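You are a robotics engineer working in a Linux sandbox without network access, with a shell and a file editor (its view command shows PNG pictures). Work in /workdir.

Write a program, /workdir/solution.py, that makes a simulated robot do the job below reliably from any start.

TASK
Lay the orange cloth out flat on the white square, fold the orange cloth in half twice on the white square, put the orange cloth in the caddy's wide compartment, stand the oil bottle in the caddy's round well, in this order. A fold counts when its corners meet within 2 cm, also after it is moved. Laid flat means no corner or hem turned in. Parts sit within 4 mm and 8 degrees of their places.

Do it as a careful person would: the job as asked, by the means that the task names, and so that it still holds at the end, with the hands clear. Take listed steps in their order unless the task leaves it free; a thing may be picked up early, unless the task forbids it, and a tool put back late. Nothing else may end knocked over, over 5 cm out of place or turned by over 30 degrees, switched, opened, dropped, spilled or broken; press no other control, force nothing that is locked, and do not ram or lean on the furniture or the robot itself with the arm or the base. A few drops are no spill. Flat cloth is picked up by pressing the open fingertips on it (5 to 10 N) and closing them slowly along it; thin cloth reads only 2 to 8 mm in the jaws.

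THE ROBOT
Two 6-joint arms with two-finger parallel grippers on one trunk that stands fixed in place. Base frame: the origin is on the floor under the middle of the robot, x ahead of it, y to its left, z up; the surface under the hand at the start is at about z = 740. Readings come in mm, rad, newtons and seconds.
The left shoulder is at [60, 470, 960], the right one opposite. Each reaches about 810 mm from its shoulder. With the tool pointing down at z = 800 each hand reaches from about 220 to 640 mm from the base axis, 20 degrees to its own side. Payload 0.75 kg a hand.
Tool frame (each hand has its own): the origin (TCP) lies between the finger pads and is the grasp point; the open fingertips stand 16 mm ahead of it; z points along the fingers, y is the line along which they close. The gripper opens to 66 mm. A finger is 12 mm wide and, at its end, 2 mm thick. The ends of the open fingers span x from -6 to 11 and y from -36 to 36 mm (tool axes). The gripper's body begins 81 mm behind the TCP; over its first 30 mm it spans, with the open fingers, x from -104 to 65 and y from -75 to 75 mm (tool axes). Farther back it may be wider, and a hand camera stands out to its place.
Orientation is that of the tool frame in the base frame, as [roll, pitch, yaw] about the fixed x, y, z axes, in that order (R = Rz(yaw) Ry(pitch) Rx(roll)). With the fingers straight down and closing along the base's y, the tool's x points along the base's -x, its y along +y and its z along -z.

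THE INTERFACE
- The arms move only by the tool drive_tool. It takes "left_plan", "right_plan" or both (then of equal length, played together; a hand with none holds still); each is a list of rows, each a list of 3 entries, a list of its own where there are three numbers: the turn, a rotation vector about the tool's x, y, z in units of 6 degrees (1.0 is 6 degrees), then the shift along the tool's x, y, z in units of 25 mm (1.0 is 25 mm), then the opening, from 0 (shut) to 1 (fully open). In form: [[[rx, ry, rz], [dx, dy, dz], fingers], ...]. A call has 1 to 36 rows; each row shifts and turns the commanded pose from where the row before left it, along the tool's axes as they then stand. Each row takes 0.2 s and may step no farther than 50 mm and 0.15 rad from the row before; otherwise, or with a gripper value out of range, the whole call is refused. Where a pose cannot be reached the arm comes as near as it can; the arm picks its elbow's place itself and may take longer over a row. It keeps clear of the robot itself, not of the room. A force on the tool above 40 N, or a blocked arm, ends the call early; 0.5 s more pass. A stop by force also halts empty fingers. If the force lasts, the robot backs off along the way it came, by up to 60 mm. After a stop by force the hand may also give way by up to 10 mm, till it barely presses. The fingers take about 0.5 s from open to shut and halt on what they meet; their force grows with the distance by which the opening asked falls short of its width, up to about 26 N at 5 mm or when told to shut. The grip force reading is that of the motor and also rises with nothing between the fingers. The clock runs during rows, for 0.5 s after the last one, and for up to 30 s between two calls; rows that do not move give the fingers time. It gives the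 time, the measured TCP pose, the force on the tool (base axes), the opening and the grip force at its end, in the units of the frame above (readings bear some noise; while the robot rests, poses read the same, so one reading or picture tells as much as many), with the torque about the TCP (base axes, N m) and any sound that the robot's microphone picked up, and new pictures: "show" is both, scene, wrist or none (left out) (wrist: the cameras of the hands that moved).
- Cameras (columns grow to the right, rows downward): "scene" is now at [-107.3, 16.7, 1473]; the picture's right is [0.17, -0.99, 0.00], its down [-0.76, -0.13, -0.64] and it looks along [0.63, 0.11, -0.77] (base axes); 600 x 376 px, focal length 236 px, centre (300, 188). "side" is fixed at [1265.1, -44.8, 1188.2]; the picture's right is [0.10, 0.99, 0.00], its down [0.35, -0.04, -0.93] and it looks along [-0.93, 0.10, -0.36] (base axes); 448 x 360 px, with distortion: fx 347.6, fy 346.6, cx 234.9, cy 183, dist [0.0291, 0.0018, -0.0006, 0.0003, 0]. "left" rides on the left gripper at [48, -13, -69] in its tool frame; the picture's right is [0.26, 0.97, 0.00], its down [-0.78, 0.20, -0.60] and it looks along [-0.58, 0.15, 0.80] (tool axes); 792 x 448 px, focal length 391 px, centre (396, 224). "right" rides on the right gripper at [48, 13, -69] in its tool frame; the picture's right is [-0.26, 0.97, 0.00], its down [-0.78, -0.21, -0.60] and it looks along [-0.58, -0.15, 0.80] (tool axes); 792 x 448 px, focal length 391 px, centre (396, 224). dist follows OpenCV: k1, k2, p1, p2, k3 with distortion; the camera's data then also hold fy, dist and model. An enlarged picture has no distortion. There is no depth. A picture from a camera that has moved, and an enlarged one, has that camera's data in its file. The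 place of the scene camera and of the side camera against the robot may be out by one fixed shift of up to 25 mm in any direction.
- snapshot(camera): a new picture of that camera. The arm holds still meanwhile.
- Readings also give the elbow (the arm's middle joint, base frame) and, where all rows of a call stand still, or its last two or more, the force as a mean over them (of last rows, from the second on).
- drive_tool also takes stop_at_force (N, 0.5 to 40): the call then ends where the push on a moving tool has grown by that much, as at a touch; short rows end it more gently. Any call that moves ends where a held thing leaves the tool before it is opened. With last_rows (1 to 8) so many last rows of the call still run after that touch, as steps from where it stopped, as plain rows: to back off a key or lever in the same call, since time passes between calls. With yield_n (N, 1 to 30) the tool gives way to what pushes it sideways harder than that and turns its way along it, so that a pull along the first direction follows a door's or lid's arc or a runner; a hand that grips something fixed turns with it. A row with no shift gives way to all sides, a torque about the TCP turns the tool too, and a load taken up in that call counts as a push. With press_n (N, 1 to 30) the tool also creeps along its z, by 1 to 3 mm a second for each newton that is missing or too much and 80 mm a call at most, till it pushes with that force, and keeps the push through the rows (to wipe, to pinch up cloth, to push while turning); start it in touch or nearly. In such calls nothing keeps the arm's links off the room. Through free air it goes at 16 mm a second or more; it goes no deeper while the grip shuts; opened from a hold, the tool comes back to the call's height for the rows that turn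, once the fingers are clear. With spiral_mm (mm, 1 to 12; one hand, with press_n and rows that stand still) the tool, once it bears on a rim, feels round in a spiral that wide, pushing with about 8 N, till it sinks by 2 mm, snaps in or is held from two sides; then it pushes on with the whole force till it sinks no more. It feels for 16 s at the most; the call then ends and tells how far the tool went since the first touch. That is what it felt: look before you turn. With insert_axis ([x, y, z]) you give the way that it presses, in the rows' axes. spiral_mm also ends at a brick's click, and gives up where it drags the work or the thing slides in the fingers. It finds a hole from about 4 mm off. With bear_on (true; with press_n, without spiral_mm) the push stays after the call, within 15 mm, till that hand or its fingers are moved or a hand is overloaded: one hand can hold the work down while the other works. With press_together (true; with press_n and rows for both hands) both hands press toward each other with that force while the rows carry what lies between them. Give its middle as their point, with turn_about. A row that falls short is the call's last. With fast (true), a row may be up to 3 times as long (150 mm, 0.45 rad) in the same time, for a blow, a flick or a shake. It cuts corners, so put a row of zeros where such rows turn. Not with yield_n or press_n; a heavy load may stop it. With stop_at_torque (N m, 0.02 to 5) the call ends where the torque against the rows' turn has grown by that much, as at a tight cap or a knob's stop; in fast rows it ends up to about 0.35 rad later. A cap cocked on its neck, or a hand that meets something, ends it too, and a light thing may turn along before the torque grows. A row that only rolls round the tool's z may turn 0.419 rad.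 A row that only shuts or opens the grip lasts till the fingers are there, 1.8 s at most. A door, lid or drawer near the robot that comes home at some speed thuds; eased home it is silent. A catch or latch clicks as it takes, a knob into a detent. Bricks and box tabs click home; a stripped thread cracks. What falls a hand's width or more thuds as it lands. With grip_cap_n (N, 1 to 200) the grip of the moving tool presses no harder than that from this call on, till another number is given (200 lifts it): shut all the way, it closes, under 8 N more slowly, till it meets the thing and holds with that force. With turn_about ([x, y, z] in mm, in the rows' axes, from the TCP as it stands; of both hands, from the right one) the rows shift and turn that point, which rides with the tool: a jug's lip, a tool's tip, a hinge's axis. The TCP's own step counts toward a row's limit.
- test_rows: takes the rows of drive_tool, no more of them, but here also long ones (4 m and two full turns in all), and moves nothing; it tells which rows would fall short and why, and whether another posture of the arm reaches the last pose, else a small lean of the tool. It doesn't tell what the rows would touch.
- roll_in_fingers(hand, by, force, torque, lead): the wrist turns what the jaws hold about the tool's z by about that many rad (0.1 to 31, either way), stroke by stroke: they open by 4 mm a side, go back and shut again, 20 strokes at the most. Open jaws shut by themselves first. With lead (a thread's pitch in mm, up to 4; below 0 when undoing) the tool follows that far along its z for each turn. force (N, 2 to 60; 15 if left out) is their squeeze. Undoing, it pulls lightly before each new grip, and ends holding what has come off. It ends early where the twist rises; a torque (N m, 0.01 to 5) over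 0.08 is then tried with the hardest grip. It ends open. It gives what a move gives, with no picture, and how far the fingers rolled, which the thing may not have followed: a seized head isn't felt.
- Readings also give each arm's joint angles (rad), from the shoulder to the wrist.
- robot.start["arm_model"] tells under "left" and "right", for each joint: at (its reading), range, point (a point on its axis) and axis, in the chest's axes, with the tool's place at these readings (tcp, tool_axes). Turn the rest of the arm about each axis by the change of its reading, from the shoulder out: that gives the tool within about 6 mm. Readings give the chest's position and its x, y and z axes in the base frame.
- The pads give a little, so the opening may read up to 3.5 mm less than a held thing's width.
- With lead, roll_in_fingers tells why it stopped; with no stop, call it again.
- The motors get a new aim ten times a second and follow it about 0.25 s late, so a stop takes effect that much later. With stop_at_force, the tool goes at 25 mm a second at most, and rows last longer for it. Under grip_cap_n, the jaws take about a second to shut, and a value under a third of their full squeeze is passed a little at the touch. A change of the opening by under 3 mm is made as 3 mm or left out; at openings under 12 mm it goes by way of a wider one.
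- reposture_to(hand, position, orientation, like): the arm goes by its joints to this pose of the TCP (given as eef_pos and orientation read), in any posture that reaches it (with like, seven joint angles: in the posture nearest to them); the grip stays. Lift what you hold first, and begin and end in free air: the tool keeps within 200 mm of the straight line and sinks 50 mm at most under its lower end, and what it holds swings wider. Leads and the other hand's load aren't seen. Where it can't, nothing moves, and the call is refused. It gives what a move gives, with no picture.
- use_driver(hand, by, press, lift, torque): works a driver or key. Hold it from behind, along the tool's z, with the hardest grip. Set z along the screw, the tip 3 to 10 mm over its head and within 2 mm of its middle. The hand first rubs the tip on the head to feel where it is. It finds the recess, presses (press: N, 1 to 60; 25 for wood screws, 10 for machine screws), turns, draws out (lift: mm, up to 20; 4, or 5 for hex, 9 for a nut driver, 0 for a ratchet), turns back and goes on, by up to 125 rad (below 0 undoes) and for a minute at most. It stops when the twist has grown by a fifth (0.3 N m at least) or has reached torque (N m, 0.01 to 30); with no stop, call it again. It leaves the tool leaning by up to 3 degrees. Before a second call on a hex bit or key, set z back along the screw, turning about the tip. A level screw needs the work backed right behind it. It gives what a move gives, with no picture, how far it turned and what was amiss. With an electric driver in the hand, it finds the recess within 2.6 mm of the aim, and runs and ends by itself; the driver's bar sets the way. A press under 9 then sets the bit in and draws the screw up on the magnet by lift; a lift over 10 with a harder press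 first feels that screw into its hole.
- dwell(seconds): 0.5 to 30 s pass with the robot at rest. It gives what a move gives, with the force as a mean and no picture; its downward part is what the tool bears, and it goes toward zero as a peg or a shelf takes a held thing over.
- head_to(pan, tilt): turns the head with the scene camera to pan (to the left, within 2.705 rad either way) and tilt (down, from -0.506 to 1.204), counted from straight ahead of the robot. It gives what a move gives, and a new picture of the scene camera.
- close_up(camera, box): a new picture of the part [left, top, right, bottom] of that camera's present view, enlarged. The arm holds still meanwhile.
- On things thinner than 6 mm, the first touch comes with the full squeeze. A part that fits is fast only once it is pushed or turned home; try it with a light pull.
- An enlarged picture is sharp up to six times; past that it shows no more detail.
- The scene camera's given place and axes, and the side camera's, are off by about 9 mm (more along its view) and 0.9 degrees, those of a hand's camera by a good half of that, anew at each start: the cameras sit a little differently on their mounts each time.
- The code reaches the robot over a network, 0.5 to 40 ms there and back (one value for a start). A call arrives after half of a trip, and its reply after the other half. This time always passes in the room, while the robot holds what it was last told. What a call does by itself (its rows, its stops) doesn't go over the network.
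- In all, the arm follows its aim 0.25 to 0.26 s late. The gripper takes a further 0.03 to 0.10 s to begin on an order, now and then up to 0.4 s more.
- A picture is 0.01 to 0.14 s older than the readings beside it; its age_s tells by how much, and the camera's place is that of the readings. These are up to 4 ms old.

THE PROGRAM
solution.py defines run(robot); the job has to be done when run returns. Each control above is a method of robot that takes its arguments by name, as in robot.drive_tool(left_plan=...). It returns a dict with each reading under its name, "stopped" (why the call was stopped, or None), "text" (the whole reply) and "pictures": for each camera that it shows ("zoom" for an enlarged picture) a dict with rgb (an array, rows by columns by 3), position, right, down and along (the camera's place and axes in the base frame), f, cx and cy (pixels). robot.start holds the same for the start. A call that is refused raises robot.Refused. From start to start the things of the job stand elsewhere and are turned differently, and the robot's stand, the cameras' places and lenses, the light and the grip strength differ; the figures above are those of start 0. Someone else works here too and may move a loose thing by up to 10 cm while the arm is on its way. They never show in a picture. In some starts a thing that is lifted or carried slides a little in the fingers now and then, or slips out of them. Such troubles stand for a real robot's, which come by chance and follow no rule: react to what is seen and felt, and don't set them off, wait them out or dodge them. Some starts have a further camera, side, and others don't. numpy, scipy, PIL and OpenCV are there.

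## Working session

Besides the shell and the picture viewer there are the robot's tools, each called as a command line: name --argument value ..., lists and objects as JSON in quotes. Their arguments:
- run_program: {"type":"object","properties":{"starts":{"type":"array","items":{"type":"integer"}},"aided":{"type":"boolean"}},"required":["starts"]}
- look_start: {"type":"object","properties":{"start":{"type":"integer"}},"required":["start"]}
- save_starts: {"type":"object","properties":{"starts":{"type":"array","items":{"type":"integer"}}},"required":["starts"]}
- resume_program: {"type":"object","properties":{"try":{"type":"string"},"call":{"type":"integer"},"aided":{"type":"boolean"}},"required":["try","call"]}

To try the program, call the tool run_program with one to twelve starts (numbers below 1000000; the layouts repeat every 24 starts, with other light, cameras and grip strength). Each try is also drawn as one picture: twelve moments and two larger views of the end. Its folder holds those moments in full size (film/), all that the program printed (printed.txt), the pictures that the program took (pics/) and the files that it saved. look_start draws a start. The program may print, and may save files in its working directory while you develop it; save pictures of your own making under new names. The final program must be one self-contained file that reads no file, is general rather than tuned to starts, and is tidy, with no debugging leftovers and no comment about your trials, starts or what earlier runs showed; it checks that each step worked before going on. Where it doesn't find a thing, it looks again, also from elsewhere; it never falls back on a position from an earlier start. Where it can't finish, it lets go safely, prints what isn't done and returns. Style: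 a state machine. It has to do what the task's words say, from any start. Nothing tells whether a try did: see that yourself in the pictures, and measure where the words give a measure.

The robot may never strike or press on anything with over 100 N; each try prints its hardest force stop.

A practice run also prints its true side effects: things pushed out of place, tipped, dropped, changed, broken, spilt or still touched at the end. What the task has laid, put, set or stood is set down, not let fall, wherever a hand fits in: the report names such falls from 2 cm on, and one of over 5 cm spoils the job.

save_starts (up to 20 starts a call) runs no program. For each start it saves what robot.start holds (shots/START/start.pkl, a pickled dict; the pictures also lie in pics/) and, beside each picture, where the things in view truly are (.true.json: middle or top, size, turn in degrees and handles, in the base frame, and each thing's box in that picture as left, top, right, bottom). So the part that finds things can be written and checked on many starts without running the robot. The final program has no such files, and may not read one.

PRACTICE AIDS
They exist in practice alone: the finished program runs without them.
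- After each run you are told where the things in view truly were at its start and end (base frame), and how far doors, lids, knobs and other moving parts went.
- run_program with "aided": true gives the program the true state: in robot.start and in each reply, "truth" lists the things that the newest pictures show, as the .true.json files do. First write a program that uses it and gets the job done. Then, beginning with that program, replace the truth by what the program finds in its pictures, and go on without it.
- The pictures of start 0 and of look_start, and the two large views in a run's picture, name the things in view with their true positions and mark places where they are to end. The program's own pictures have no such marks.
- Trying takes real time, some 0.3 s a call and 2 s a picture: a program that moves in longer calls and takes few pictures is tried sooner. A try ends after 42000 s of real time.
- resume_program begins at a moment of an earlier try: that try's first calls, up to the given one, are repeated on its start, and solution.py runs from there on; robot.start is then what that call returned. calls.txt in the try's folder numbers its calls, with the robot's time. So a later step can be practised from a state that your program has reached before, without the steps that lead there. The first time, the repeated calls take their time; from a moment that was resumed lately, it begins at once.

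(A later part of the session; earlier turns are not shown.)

```bash
cd /workdir; cat src/cloth.py src/job.py src/exp_common.py src/e3.py src/r3.py mont.py
```

```text
# ---------------------------------------------------------------- the cloth's outline

class Outline:
    """The cloth's silhouette on the table, counter-clockwise in steps of 2 mm, with its tips."""

    STEP = 2.0

    def __init__(self, points):
        if np.sum(cross2(points, np.roll(points, -1, 0))) < 0:
            points = points[::-1]
        closed = np.vstack([points, points[:1]])
        run = np.concatenate([[0], np.cumsum(np.linalg.norm(np.diff(closed, axis=0), axis=1))])
        marks = np.arange(0, run[-1], self.STEP)
        self.points = np.column_stack([np.interp(marks, run, closed[:, k]) for k in (0, 1)])
        self.contour = self.points.astype(np.float32)
        moments = cv2.moments(self.contour)
        self.area = moments["m00"]
        self.middle = np.array([moments["m10"], moments["m01"]]) / max(self.area, 1.0)
        self.tips = self.find_tips()

    def depth(self, point):
        """How far inside the outline a point lies."""
        return cv2.pointPolygonTest(self.contour, (float(point[0]), float(point[1])), True)

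    def edge_from(self, index, way):
        """A point on the edge that leaves this place, the edge's direction and how far it runs straight."""
        ahead = self.points[(index + way * np.arange(min(170, len(self.points) // 2))) % len(self.points)]
        run = 10
        while run < len(ahead) - 1:
            chord = unit(ahead[run + 1] - ahead[2])
            if np.abs(cross2(ahead[2:run + 1] - ahead[2], chord)).max() > 2.5 + 0.02 * run:
                break
            run += 1
        part = ahead[3:int(np.clip(0.7 * run, 10, 25))]
        direction = np.linalg.svd(part - part.mean(0))[2][0]
        return part.mean(0), direction * np.sign(direction @ (part[-1] - part[0])), run * self.STEP

    def find_tips(self):
        if len(self.points) < 60:
            return []
        before, after = self.points - np.roll(self.points, 8, 0), np.roll(self.points, -8, 0) - self.points
        bend = np.arctan2(cross2(before, after), np.sum(before * after, 1))
        bend = ndimage.gaussian_filter1d(bend, 1.0, mode="wrap")
        tips = []
        for index in np.flatnonzero((bend == ndimage.maximum_filter1d(bend, 13, mode="wrap")) & (bend > 0.4)):
            (p, a, run_a), (q, b, run_b) = self.edge_from(index, 1), self.edge_from(index, -1)
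            angle = np.arctan2(cross2(a, b), a @ b) % (2 * np.pi)
            place = self.points[index]
            if 0.3 < angle < 2.6:
                meeting = p + a * cross2(q - p, b) / cross2(a, b)
                place = place + (meeting - place) * min(1.0, 4.0 / (norm(meeting - place) + 1e-9))
                tips.append(Tip(place, turned(a, angle / 2), angle, (run_a, run_b), norm(meeting - self.points[index])))
        return tips

    def box(self):
        """The corners of the rectangle that fits the outline's four sides, counter-clockwise."""
        corners = cv2.boxPoints(cv2.minAreaRect(self.contour)).astype(float)
        yaw = wrapped(bearing(corners[1] - corners[0]), np.pi / 2)
        local = turned(self.points, -yaw)
        low, high = local.min(0), local.max(0)
        for axis in (0, 1):
            low[axis] = np.median(local[local[:, axis] < low[axis] + 10, axis])
            high[axis] = np.median(local[local[:, axis] > high[axis] - 10, axis])
        return rectangle(turned((low + high) / 2, yaw), high - low, yaw)


class Tip:
    """A convex bend of the outline."""

    def __init__(self, place, inward, angle, runs, bluntness):
        self.place, self.inward, self.angle, self.runs = place, inward, angle, runs
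        # Where a fold crosses a hem the outline is obtuse, so a sharper tip is likely one of the cloth's corners.
        self.cornerness = float(np.interp(np.degrees(angle), [20, 45, 80, 96, 110], [0.5, 0.75, 1.0, 1.0, 0.05])
                                * np.interp(min(runs), [20, 45], [0.6, 1.0])
                                * np.interp(bluntness * np.sin(angle / 2), [3, 10], [1.0, 0.5]))


def orange_outline(view, square, z=TABLE + 1.5, left_limit=SQUARE / 2 + 28):
    """The largest orange patch on the table to the right of the caddy, or None."""
    rgb = cv2.GaussianBlur(view.rgb, (0, 0), 0.7)
    pixels = np.stack(np.indices(rgb.shape[:2])[::-1], -1)
    offset = view.on_plane(pixels, z) - square
    table = (np.abs(offset[..., 0]) < 380) & (offset[..., 1] > -560) & (offset[..., 1] < left_limit)
    logs = np.log(rgb + 6)
    red, yellow, light = logs[..., 0] - logs[..., 1], logs[..., 0] - logs[..., 2], logs[..., 0]
    from_square = np.abs(offset).max(-1) - SQUARE / 2
    bare = table & (from_square > 10) & view.clear_of_stand(pixels)
    if bare.sum() < 500:
        return None
    bare &= np.abs(yellow - np.percentile(yellow[bare], 35)) < 0.12
    red, yellow, light = (value - np.median(value[bare]) for value in (red, yellow, light))
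    orange = np.maximum(red / 0.075, yellow / 0.26)
    core = table & (orange > 1.6) & (light > -0.3)
    if core.sum() < 100:
        return None
    shadow = np.interp(-light, [0.15, 0.5, 1.0], [0.0, 1.8, 4.0])
    mask = table & np.where(from_square < -2, orange > np.median(orange[core]) * 0.12 - 0.3 + 0.5 * shadow, orange > 1.0 + shadow)
    mask = cv2.morphologyEx(mask.astype(np.uint8), cv2.MORPH_CLOSE, np.ones((3, 3)))
    labels, count = ndimage.label(cv2.morphologyEx(mask, cv2.MORPH_OPEN, np.ones((2, 2)), anchor=(0, 0)))
    if not count:
        return None
    patch = labels == 1 + np.argmax(np.bincount(labels[core], minlength=count + 1)[1:])
    patch = ndimage.binary_dilation(patch, iterations=2) & (mask > 0)
    contour = max(cv2.findContours(patch.astype(np.uint8), cv2.RETR_EXTERNAL, cv2.CHAIN_APPROX_NONE)[0], key=len)
    points = view.on_plane(ndimage.gaussian_filter1d(contour[:, 0].astype(float), 1.0, axis=0, mode="wrap"), z)
    if len(points) < 60:
        return None
    outline = Outline(points)
    return outline if outline.area > 0.08 * CLOTH ** 2 else None


# ---------------------------------------------------------------- the job

class Pinch:
    """Where a hand is to pinch: the middle between the fingers, their line toward the cloth, and the opening."""

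    def __init__(self, hand, middle, inward, opening=36.0, floor=TABLE):
        self.hand, self.middle, self.opening, self.floor = hand, np.asarray(middle, float), opening, floor
        self.stance = level_attitude(hand, raised(middle, floor + 4), bearing(inward) + np.pi / 2)
        if self.stance:
            self.yaw, self.tilt = self.stance
            self.axes = attitude(self.yaw, self.tilt)
            self.line = self.axes[:2, 1] * np.sign(self.axes[:2, 1] @ inward)
            self.askew = float(np.arccos(np.clip(self.line @ unit(inward), -1, 1)))

    @classmethod
    def at_tip(cls, hand, tip, inset=20.0):
        return cls(hand, tip.place + inset * tip.inward, tip.inward)

    def touch(self):
        """The tool's tip when the fingers touch down."""
        pad = min(9.0, 2.5 + 20 * self.tilt)
        return raised(self.middle - pad * self.axes[:2, 0], self.floor + 0.5 + 9.0 * np.sin(self.tilt))

    def hold(self):
        """The spot where the cloth leaves the shut jaws."""
        return self.middle + self.line * self.opening / 2


class Job:
    def __init__(self, robot):
        self.robot = robot
        self.arms = Arms(robot)
        self.eyes = Eyes(robot, self.arms)
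        self.square, self.square_yaw = None, 0.0

    # ------------------------------------------------------------ moving about

    def park(self, hands=HANDS):
        """Lifts the hands and takes them to the sides, out of the scene camera's way."""
        paths = {}
        for hand in hands:
            tip, axes = self.arms.aim(hand)
            place = np.array([340.0, 470.0 * SIDE[hand], 1010.0])
            if norm(tip - place) > 30:
                paths[hand] = [(raised(tip, max(tip[2], 900.0)), axes, FULL_OPEN), (place, attitude())]
        if paths:
            self.arms.move(paths, speed=240)

    def calibrate(self):
        self.park()
        self.eyes.turn_head(0.0, 0.85)
        middle = rough_square(self.eyes.scene(raised(rectangle(np.array([520.0, 20.0]), (680, 800)), TABLE)))
        if middle is None:
            return False
        scene = self.eyes.scene(raised(rectangle(middle, SQUARE + 130), TABLE))
        shots = {hand: [] for hand in HANDS}
        for around, distance, height in ((1.6, 370, 260), (2.4, 270, 330), (1.4, 250, 280), (1.8, 220, 180)):
            paths = {}
            for hand in HANDS:
                tip = raised(middle + distance * heading(SIDE[hand] * around), TABLE + height)
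                tip[0] = np.clip(tip[0], 290.0, 560.0)
                toward = middle - tip[:2]
                paths[hand] = [(tip, attitude(bearing(toward), np.arctan2(norm(toward), height) - 0.42), FULL_OPEN)]
            self.arms.move(paths, speed=240)
            self.arms.rest(HANDS, show="wrist")
            for hand in HANDS:
                shots[hand].append(self.eyes.raw_wrist(hand))
        result = self.eyes.calibrate(middle, scene, shots)
        if result:
            self.square, self.square_yaw = result
        return bool(result)

    # ------------------------------------------------------------ handling cloth

    def see_cloth(self):
        self.park()
        zone = rectangle(self.square + [0, -170], (620, 820))
        outline = orange_outline(self.eyes.scene(raised(zone, TABLE)), self.square)
        if outline is None:
            return None
        low, high = outline.points.min(0), outline.points.max(0)
        zone = rectangle((low + high) / 2, np.maximum(high - low + 70, (200, 460)))
        self.view = self.eyes.scene(raised(zone, TABLE))
        return orange_outline(self.view, self.square) or outline

    def pinch(self, pinches, above=70.0, press=4.0):
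        """Presses the open fingertips on the cloth and shuts them. True if every hand then holds some."""
        arms = self.arms
        touch = {p.hand: p.touch() for p in pinches}
        arms.move({p.hand: [(touch[p.hand] + 130 * UP, p.axes, p.opening), (touch[p.hand] + above * UP,),
                            (touch[p.hand] + 12 * UP,)] for p in pinches})
        lag = {hand: np.clip(arms.aim(hand)[0] - arms.pose(hand)[0], -12, 12) for hand in touch}
        down = {p.hand: touch[p.hand] + lag[p.hand] - press * (1 - 0.5 * p.tilt) * UP for p in pinches}
        arms.move({hand: [(down[hand],)] for hand in down}, speed=45)
        self.note('down', touch)
        for _ in range(3):
            tracks = {}
            for p in pinches:
                start = max(arms.width(p.hand), 0.0)
                tracks[p.hand] = [(down[p.hand] + raised(p.line, 0) * (p.opening - width) / 2, p.axes, width)
                                  for width in (*np.linspace(start, 13.0, 4)[1:], 0.0, 0.0)] if start > 16 else \
                                 [(down[p.hand] + raised(p.line, 0) * p.opening / 2, p.axes, 0.0)] * 5
            if arms.play(tracks):
                break
        self.note('shut', touch)
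        return self.holding(touch)

    def holding(self, hands):
        return all(self.arms.width(hand) > 0.5 for hand in hands)

    def release(self, hands, opening=30.0):
        arms = self.arms
        arms.move({hand: [(None, None, opening), (None,), (arms.aim(hand)[0] + 50 * UP,)] for hand in hands}, speed=120)

import time, pickle, builtins
_LOG = open('log.txt', 'w')
def print(*a):
    builtins.print(*a, file=_LOG, flush=True)
T0 = time.time()
np.set_printoptions(precision=1, suppress=True, linewidth=200)
def log(A, tag):
    s = f"{tag:10s} t={A.last['time_s']:.1f} real={time.time()-T0:.0f}"
    for h in HANDS:
        s += f" | {h[0]} aim{A.aim[h][0]} got{A.read(h)[0]} F{A.force(h)} w{A.width(h)}"
    print(s)
def truth(r, name='orange cloth'):
    for t in r.get('truth') or []:
        if t['name'] == name: return t
def proj(c, P):
    d = np.asarray(P, float) - c['position']
    return np.stack([c['cx'] + c['f'] * (d @ c['right']) / (d @ c['along']), c['cy'] + c['f'] * (d @ c['down']) / (d @ c['along'])], -1)
def zoom(robot, name, cam, P, r):
    uv = proj(cam, P); k = cam['f'] * r / ((np.asarray(P) - cam['position']) @ cam['along'])
    H, W = cam['rgb'].shape[:2]
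    rep = robot.close_up(camera=name, box=[int(max(0, uv[0] - k)), int(max(0, uv[1] - k)), int(min(W, uv[0] + k)), int(min(H, uv[1] + k))])
    t = truth(rep)
    if t: print('   cloth', t.get('own_corners'), t.get('lies_open'), t.get('top_z'), {k: v for k, v in t.items() if k not in ('own_corners','lies_open','top_z','name','corners')})
    return rep

class Dev(Job):
    n = 0
    def note(self, tag, touch=None):
        A = self.arms
        s = f"{tag:8s} t={A.last['time_s']:.1f} real={time.time()-T0:.0f}"
        for h in (touch or HANDS):
            s += f" | {h[0]} at{A.pose(h)[0]} lag{A.pose(h)[0]-A.aim(h)[0]} F{A.force(h)} w{A.width(h)}" + (f" off{A.pose(h)[0]-touch[h]}" if isinstance(touch, dict) else '')
        print(s)
    def look(self, tag, marks=()):
        o = self.see_cloth(); v = self.view
        t = truth(self.robot.seen); self.t = t
        self.keep(tag, v, o, t)
        return o
    def keep(self, tag, v, o, t):
        self.n += 1
        print('LOOK', tag, 'area %.2f' % (o.area / 9e4) if o else None, t and t['own_corners'], t and t['lies_open'], t and {k: x for k, x in t.items() if k not in ('own_corners','lies_open','name','corners','centre')})
        pickle.dump(dict(rgb=v.rgb.astype(np.uint8), position=v.position, right=v.axes[:, 0], down=v.axes[:, 1], along=v.axes[:, 2], f=v.f, cx=v.centre[0] + .5, cy=v.centre[1] + .5, square=self.square, truth=t, dS=getattr(self, 'dS', 0)), open(f'v{self.n:02d}_{tag}.pkl', 'wb'))
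        im = np.ascontiguousarray(v.rgb.astype(np.uint8)[..., ::-1])
        if o:
            cv2.polylines(im, [v.project(raised(o.points, 741.5)).round().astype(np.int32)], True, (255, 0, 0), 1)
            for p in o.tips:
                u = v.project(raised(p.place, 741.5)).astype(int); cv2.putText(im, '%d/%.1f' % (np.degrees(p.angle), p.cornerness), tuple(u), 0, .4, (0, 90, 0), 1)
        if t:
            for k, c in enumerate(t['own_corners']):
                cv2.circle(im, tuple(v.project(np.array(c) + np.r_[self.dS, 0]).astype(int)), 3, (0, 0, 255), -1)
        cv2.imwrite(f'a{self.n:02d}_{tag}.jpg', im)
    def snap(self, tag, P, r=230):
        v = self.eyes.scene(np.array([P + np.array(d) * r for d in ((1,1,0),(-1,1,0),(1,-1,0),(-1,-1,0))]))
        self.keep(tag, v, None, truth(self.robot.seen))

class Spy:
    def __init__(self, robot):
        self.r = robot; self.start = robot.start; self.Refused = robot.Refused; self.seen = robot.start
    def __getattr__(self, name):
        def call(**k):
            r = getattr(self.r, name)(**k)
            if name == 'close_up' or r.get('pictures'): self.seen = r
            if r.get('stopped') or 'short' in r['text']: print('  STOP', name, r.get('stopped'), [l for l in r['text'].split('\n') if 'short' in l])
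            for l in r['text'].split('\n'):
                if 'sound' in l or 'hear' in l or 'microphone' in l: print('  SOUND', l)
            return r
        return call

def lay_one(J, p, tail, end):
    A = J.arms; h = p.hand; way = unit(end - tail)
    body = bearing(J.o.middle - p.middle)
    R = attitude(p.yaw + wrapped(bearing(-way) - body), 0)
    y = radial(h, end); R = attitude(y + np.clip(wrapped(p.yaw + wrapped(bearing(-way) - body) - y), -1.7, 1.7), 0)
    A.move({h: [(A.aim(h)[0] + 120 * UP,), (raised((tail + p.middle) / 2, TABLE + 400), R), (raised(tail, TABLE + 420), R)]}); J.note('hang', [h])
    A.move({h: [(raised(tail + .3 * (end - tail), TABLE + 330), R), (raised(tail + .92 * (end - tail), TABLE + 30), R), (raised(end, TABLE + 6), R)]}, speed=170); J.note('laid', [h])
    J.release([h])

def lay_two(J, pl, pr, span=None):
    A = J.arms; P = dict(left=pl, right=pr); S = J.square
    line = pl.hold() - pr.hold(); d = norm(line); turn = wrapped(np.pi / 2 - bearing(line))
    mid = (pl.hold() + pr.hold()) / 2
    far_body = cross2(J.o.middle - mid, line) > 0
    R = {h: attitude(P[h].yaw + turn) for h in HANDS}
    x0 = min(S[0] + 200, 60 + np.sqrt(775 ** 2 - (470 + abs(S[1]) - 130) ** 2)); x1 = S[0] - 145
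    span = span or d
    print('two: d', d, 'turn', np.degrees(turn), 'far_body', far_body, 'x', x0, x1, 'yaws', [np.degrees(P[h].yaw + turn) for h in HANDS], [P[h].tilt for h in HANDS])
    def pair(m, ang, w, z, R): return {h: (raised(m + SIDE[h] * w / 2 * heading(ang), z), R[h]) for h in HANDS}
    pts = [pair(mid, bearing(line), d, TABLE + 60, {h: P[h].axes for h in HANDS})]
    top = np.array([min(x0, 560), S[1]])
    for s in (.33, .66, 1):
        pts.append(pair(mid + s * (top - mid), bearing(line) + s * turn, d, TABLE + 60 + 260 * min(1, s * 1.3), {h: attitude(P[h].yaw + s * turn) for h in HANDS}))
    A.move({h: [q[h] for q in pts] for h in HANDS}); J.note('lifted'); J.snap('lifted', raised(top, 920), 200)
    for w in (span, span + 12, span + 24):
        A.move({h: [pair(top, np.pi / 2, w, TABLE + 320, R)[h]] for h in HANDS}); J.note('w%d' % w)
    J.snap('taut', raised(top, 920), 200)
    pts = [pair(np.array([x0, S[1]]), np.pi / 2, span, TABLE + 310, R)]
    A.move({h: [q[h] for q in pts] for h in HANDS})
    pts = [pair(np.array([x0 + s * (x1 - x0), S[1]]), np.pi / 2, span, TABLE + z, R) for s, z in ((.3, 235), (.93, 25), (1, 5))]
    A.move({h: [q[h] for q in pts] for h in HANDS}, speed=150); J.note('laid'); J.snap('laid', raised(S, 740), 200)
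    J.release(HANDS)

def run(robot):
    J = Dev(Spy(robot)); A = J.arms
    print('cal', J.calibrate()); S = J.square
    J.dS = S - np.array(truth(robot.start, 'white square')['top'][:2]); print('dS', J.dS, J.square_yaw)
    print('STATE', dict(square=S.tolist(), yaw=float(J.square_yaw), dS=J.dS.tolist(), offsets={h: A.offsets[h].round(5).tolist() for h in HANDS}, mount={h: J.eyes.mount[h].round(5).tolist() for h in HANDS}, pos=J.eyes.whole.position.tolist(), axes=J.eyes.whole.axes.tolist()))
    for it in range(5):
        o = J.o = J.look('s%d' % it)
        if o.area > .97 * 9e4: break
        best = (0, None)
        for a in o.tips:
            for b in o.tips:
                d = norm(a.place - b.place)
                if not 215 < d < 365 or a.place[1] < b.place[1] - 30: continue
                pl, pr = Pinch.at_tip('left', a), Pinch.at_tip('right', b)
                if not (pl.stance and pr.stance): continue
                hi, lo = max(a.cornerness, b.cornerness), min(a.cornerness, b.cornerness)
                v = hi * .5 + hi * lo * np.interp(d, [215, 285, 308, 320], [0, .5, .5, 0]) + d / 5000
                if v > best[0]: best = (v, pl, pr, d, lo)
        if best[0] > .35 and o.area > .3 * 9e4:
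            print('PAIR', best[0], best[1].middle, best[2].middle, best[3:], np.degrees([best[1].askew, best[2].askew]))
            if J.pinch(best[1:3]): lay_two(J, best[1], best[2])
            else: J.release(HANDS)
        else:
            c = [(t.cornerness * norm(t.place - o.middle), p) for t in o.tips for p in [Pinch.at_tip(h, t) for h in HANDS] if p.stance and p.tilt < .6]
            p = max(c, key=lambda x: x[0] - 30 * x[1].tilt)[1]; print('ONE', p.hand, p.middle, p.tilt)
            s = SIDE[p.hand]
            if J.pinch([p]): lay_one(J, p, np.array([420, min(S[1], 0) - s * 170]), np.array([420, min(S[1], 0) + s * 230 - 40 * (s > 0)]))
            else: J.release([p.hand])
    J.look('end')
import sys,glob
from PIL import Image,ImageDraw
def mont(files,out,cols=3,w=600,h=None):
    ims=[Image.open(f).convert('RGB') for f in files]
    ims=[i.resize((w,int(i.height*w/i.width))) for i in ims]
    h=max(i.height for i in ims)
    W=Image.new('RGB',(w*cols,h*((len(ims)+cols-1)//cols)))
    for k,(i,f) in enumerate(zip(ims,files)):
        ImageDraw.Draw(i).text((3,3),'/'.join(f.split('/')[-3:]),fill=(255,255,0))
        W.paste(i,((k%cols)*w,(k//cols)*h))
    W.save(out)
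if __name__=='__main__':
    mont(sys.argv[3:],'/workdir/pics/m.png',int(sys.argv[1]),int(sys.argv[2]))
```

```bash
cd /workdir; ls runs/006_start3; ls runs/006_start3/film | head -20; cat runs/006_start3/log.txt | cut -c1-420 | head -70; python3 mont.py 4 450 runs/006_start3/a*.jpg
```

```text
a01_s0.jpg
a02_s1.jpg
a03_s2.jpg
a04_lifted.jpg
a05_taut.jpg
a06_laid.jpg
a07_s3.jpg
a08_s4.jpg
a09_lifted.jpg
a10_taut.jpg
a11_laid.jpg
a12_end.jpg
calls.txt
film
film.png
log.txt
pics
printed.txt
solution.py
v01_s0.pkl
v02_s1.pkl
v03_s2.pkl
v04_lifted.pkl
v05_taut.pkl
v06_laid.pkl
v07_s3.pkl
v08_s4.pkl
v09_lifted.pkl
v10_taut.pkl
v11_laid.pkl
v12_end.pkl
00_0s.png
01_10s.png
02_22s.png
03_29s.png
04_44s.png
05_58s.png
06_69s.png
07_81s.png
08_92s.png
09_101s.png
10_115s.png
11_127s.png
cal True
dS [ 2.9 -7.9] -0.004616572910653607
STATE {'square': [502.93912351730813, 2.1352697515628947], 'yaw': -0.004616572910653607, 'dS': [2.9391235173081327, -7.864730248437105], 'offsets': {'left': [0.02327, -0.00123, -0.00582, -0.10611, -0.02493, -0.02649], 'right': [0.00018, 0.0024, -0.00024, -0.03989, 0.00913, 0.04206]}, 'mount': {'left': [4.61937, 4.92719, -10.66001, -0.00509, -0.00072, -0.00338], 'right': [2.00206, -2.82691, -1.34242, -0.0024, 0.01301,
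LOOK s0 area 0.24 [[589.0, -368.0, 741.0], [554.0, -260.0, 742.0], [608.0, -356.0, 768.0], [467.0, -448.0, 741.0]] 0.19 {'top_z': 799.0}
ONE right [ 448.9 -436.8] 0.0
down     t=23.0 real=129 | r at[ 454.1 -430.9  742.1] lag[7.6 8.5 8.3] F[ 1.9  0.2 14.9] w35.4 off[3.9 3.7 1.6]
shut     t=24.5 real=163 | r at[ 465.8 -436.6  742.2] lag[ 3.7 11.8  8.4] F[-11.2   0.5  18.1] w8.6 off[15.6 -1.9  1.7]
hang     t=29.5 real=252 | r at[ 419.1  168.2 1158.2] lag[-0.9 -1.8 -1.8] F[-10.  -17.4  -6. ] w3.4
laid     t=34.0 real=351 | r at[ 423.7 -224.8  752.8] lag[3.7 5.2 6.8] F[2.4 1.2 4.1] w3.1
LOOK s1 area 0.35 [[472.0, -28.0, 745.0], [354.0, 44.0, 745.0], [532.0, -70.0, 741.0], [400.0, -205.0, 741.0]] 0.34 {'top_z': 787.0}
PAIR 0.6748394895879002 [361.9  18.8] [ 447.7 -243.3] (315.7461648049585, 0.6301528000356961) [0. 0.]
down     t=45.4 real=461 | l at[363.9  17.1 740.6] lag[-0.4 -8.6 10.6] F[ 2.9 -5.4  8.6] w35.9 off[-0.4 -2.3  0.1] | r at[ 451.8 -240.   741. ] lag[ 6.5  6.6 10.2] F[ 4.7  1.7 13.5] w35.6 off[1.7 2.5 0.5]
shut     t=46.9 real=510 | l at[371.3   5.  740.7] lag[ 2.2 -3.4 10.7] F[-8.3 13.3 10.4] w3.9 off[  6.9 -14.5   0.2] | r at[ 448.2 -231.   741.5] lag[ 8.4 -1.6 10.7] F[-6.1 -6.3 12. ] w0.0 off[-1.9 11.5  1. ]
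LOOK s2 area 0.35 [[469.0, -31.0, 744.0], [360.0, 37.0, 741.0], [532.0, -70.0, 741.0], [390.0, -201.0, 741.0]] 0.34 {'top_z': 778.0}
PAIR 0.6652511031690055 [369.1  12.3] [ 424.3 -243.4] (299.0606202924754, 0.528886310885127) [0. 0.]
down     t=56.5 real=602 | l at[372.3  10.9 740.5] lag[ 2.  -4.  10.1] F[-0.9  1.6  7.4] w35.6 off[ 0.9 -2.3  0. ] | r at[ 428.8 -238.   742.3] lag[ 6.9  8.8 13.2] F[ 2.4  2.2 18.3] w36.1 off[2.7 3.7 1.8]
shut     t=58.0 real=647 | l at[379.3  -4.7 740.5] lag[ 2.5 -2.8 10.1] F[-3.9  6.8  9.4] w3.6 off[  7.9 -17.9   0. ] | r at[ 424.8 -230.9  742.2] lag[14.7  2.5 13.1] F[ 4.6 -1.6 15.2] w1.8 off[-1.4 10.9  1.7]
two: d 228.37707425491243 turn -9.2783512160333 far_body True x 702.9391235173082 357.93912351730813 yaws [np.float64(11.782781596747268), np.float64(32.15202571359709)] [np.float64(0.0), np.float64(0.0)]
lifted   t=61.1 real=727 | l at[ 560.9  115.8 1039.4] lag[  0.9  -0.5 -20.6] F[ 2.3 -1.5 -4.4] w3.4 | r at[ 559.7 -115.1 1053.1] lag[-0.3 -3.1 -6.9] F[-1.3 -0.9 -1.4] w1.8
LOOK lifted None [[594.0, 52.0, 799.0], [555.0, 130.0, 1029.0], [641.0, -5.0, 943.0], [549.0, -142.0, 986.0]] 0.23 {'top_z': 1067.0}
w228     t=61.8 real=740 | l at[ 561.1  115.5 1040.4] lag[  1.1  -0.8 -19.6] F[ 2.  -1.7 -4.1] w3.4 | r at[ 560.  -114.9 1053.5] lag[ 0.  -2.9 -6.5] F[-0.2 -0.6 -1.7] w1.8
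w240     t=62.5 real=749 | l at[ 560.7  117.4 1046.1] lag[  0.7  -4.9 -13.9] F[ 19.6 -14.4   7.1] w3.4 | r at[ 560.8 -115.9 1053.7] lag[ 0.8  2.1 -6.3] F[7.3 5.6 2. ] w1.8
w252     t=63.2 real=759 | l at[ 560.6  124.6 1044.6] lag[  0.6  -3.7 -15.4] F[ 0.8 -0.1 -4.9] w3.4 | r at[ 559.9 -123.9 1061. ] lag[-0.1  0.1  1. ] F[-16.2  -9.6  -9. ] w1.8
LOOK taut None [[571.0, 49.0, 807.0], [555.0, 139.0, 1034.0], [598.0, -7.0, 946.0], [539.0, -152.0, 993.0]] 0.21 {'top_z': 1075.0}
laid     t=69.0 real=836 | l at[360.9 111.9 750.5] lag[ 2.9 -4.4  5.5] F[ 1.4 -2.8  2.3] w3.4 | r at[ 363.2 -107.9  750.8] lag[5.3 4.2 5.8] F[1.4 2.5 3.6] w1.8
LOOK laid None [[529.0, 40.0, 760.0], [352.0, 127.0, 749.0], [454.0, -2.0, 742.0], [401.0, -118.0, 741.0]] 0.47 {'top_z': 774.0}
LOOK s3 area 0.51 [[529.0, 40.0, 760.0], [352.0, 137.0, 757.0], [453.0, -2.0, 742.0], [401.0, -118.0, 741.0]] 0.49 {'top_z': 774.0}
ONE left [341.6 122. ] 0.0
down     t=80.6 real=936 | l at[341.4 117.  742.1] lag[ 2.5 -7.3 11.8] F[ 1.6 -2.7 13.8] w35.9 off[ 1.1 -2.9  1.6]
shut     t=82.1 real=962 | l at[352.6 106.5 742.4] lag[-2.  -8.7 12. ] F[-7.7  7.1 13.9] w1.8 off[ 12.2 -13.4   1.9]
hang     t=86.0 real=1030 | l at[ 421.5 -168.3 1158.9] lag[ 1.5  1.7 -1.1] F[-8.4 17.7 -7.2] w1.8
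laid     t=90.1 real=1073 | l at[421.6 183.6 752.6] lag[ 1.6 -6.4  6.6] F[ 1.2 -1.7  3.8] w1.8
LOOK s4 area 0.38 [[456.0, -34.0, 741.0], [416.0, 208.0, 743.0], [339.0, -34.0, 746.0], [417.0, -98.0, 741.0]] 0.37 {'top_z': 785.0}
PAIR 0.7208647566160744 [418.1 183.8] [355.2 -27.2] (256.74156138706076, 0.5790542560342811) [0. 0.]
down     t=102.5 real=1123 | l at[420.3 180.3 740.8] lag[ 2.8 -8.3 10. ] F[ 1.8 -2.6 12.8] w37.2 off[-0.3 -3.1  0.3] | r at[356.2 -21.6 742.8] lag[ 5.6  8.7 15. ] F[ 2.1  2.3 10.2] w35.6 off[2.5 3.6 2.3]
shut     t=104.5 real=1149 | l at[420.3 170.4 741.2] lag[ 6.4 -0.6 10.4] F[-6.2  8.3 12.3] w1.0 off[ -0.3 -13.    0.7] | r at[366.3 -11.1 742.7] lag[ 1.7  7.9 14.9] F[ -9.3 -12.   12.6] w4.2 off[12.7 14.1  2.2]
two: d 187.6439187074409 turn 13.932087513529465 far_body True x 702.9391235173082 357.93912351730813 yaws [np.float64(2.1172601398153654), np.float64(142.65346368605648)] [np.float64(0.0), np.float64(0.0)]
lifted   t=107.3 real=1185 | l at[ 556.7   94.2 1054.9] lag[-3.3 -1.7 -5.1] F[-8.6  4.9 -5.3] w0.8 | r at[ 561.4  -91.4 1044.6] lag[  1.4   0.3 -15.4] F[ 0.9  1.2 -3.8] w2.3
LOOK lifted None [[641.0, -95.0, 928.0], [528.0, 114.0, 1053.0], [578.0, -91.0, 831.0], [566.0, -132.0, 933.0]] 0.24 {'top_z': 1069.0}
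w187     t=108.0 real=1194 | l at[ 557.1   94.2 1055.4] lag[-2.9 -1.7 -4.6] F[-8.   6.1 -4.8] w0.8 | r at[ 561.6  -91.2 1046.6] lag[  1.6   0.5 -13.4] F[-0.5 -0.5 -4.9] w2.3
w199     t=108.7 real=1203 | l at[ 559.8   98.5 1052.5] lag[-0.2 -3.4 -7.5] F[ 14.4 -12.3   6.8] w0.8 | r at[ 561.9  -94.  1048.2] lag[  1.9   3.6 -11.8] F[9.7 7.5 0.6] w2.3
w211     t=109.6 real=1215 | l at[ 559.   105.3 1050. ] lag[ -1.   -2.7 -10. ] F[-5.9  4.  -5.7] w0.8 | r at[ 561.7 -100.7 1047.2] lag[  1.7   3.  -12.8] F[ 2.8  2.9 -3. ] w2.3
LOOK taut None [[625.0, -96.0, 921.0], [531.0, 125.0, 1046.0], [556.0, -98.0, 834.0], [550.0, -136.0, 935.0]] 0.19 {'top_z': 1071.0}
laid     t=115.3 real=1285 | l at[360.5  93.3 751.2] lag[ 2.6 -2.6  6.2] F[ 1.3 -1.7  3.7] w0.8 | r at[364.  -88.3 753.2] lag[6.  3.4 8.2] F[2.4 2.4 2.5] w2.3
LOOK laid None [[515.0, -91.0, 769.0], [334.0, 108.0, 760.0], [575.0, -54.0, 741.0], [428.0, -132.0, 741.0]] 0.39 {'top_z': 780.0}
LOOK end area 0.39 [[514.0, -91.0, 769.0], [335.0, 112.0, 764.0], [575.0, -54.0, 741.0], [428.0, -132.0, 741.0]] 0.4 {'top_z': 778.0}
```

View /workdir/pics/m.png

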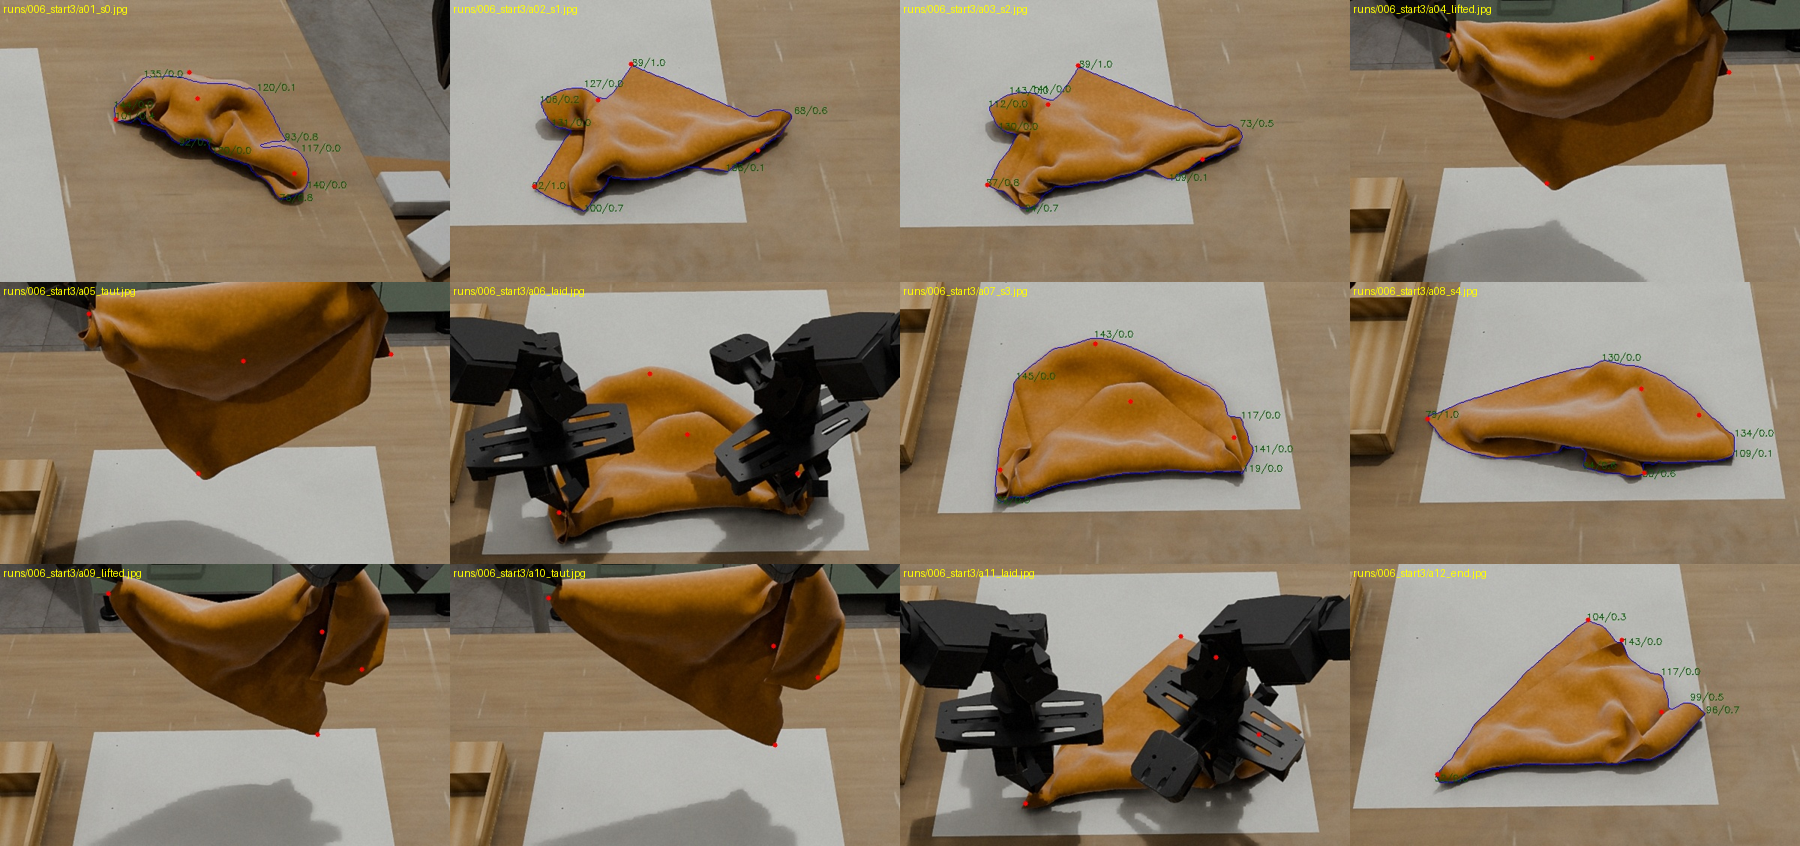

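```bash
cd /workdir; python3 mont.py 4 450 runs/006_start8/a*.jpg; cp pics/m.png pics/m8.png;  python3 mont.py 4 450 runs/006_start10/a*.jpg; cp pics/m.png pics/m10.png;  python3 mont.py 4 450 runs/006_start16/a*.jpg; cp pics/m.png pics/m16.png
```

```text
(no output)
```

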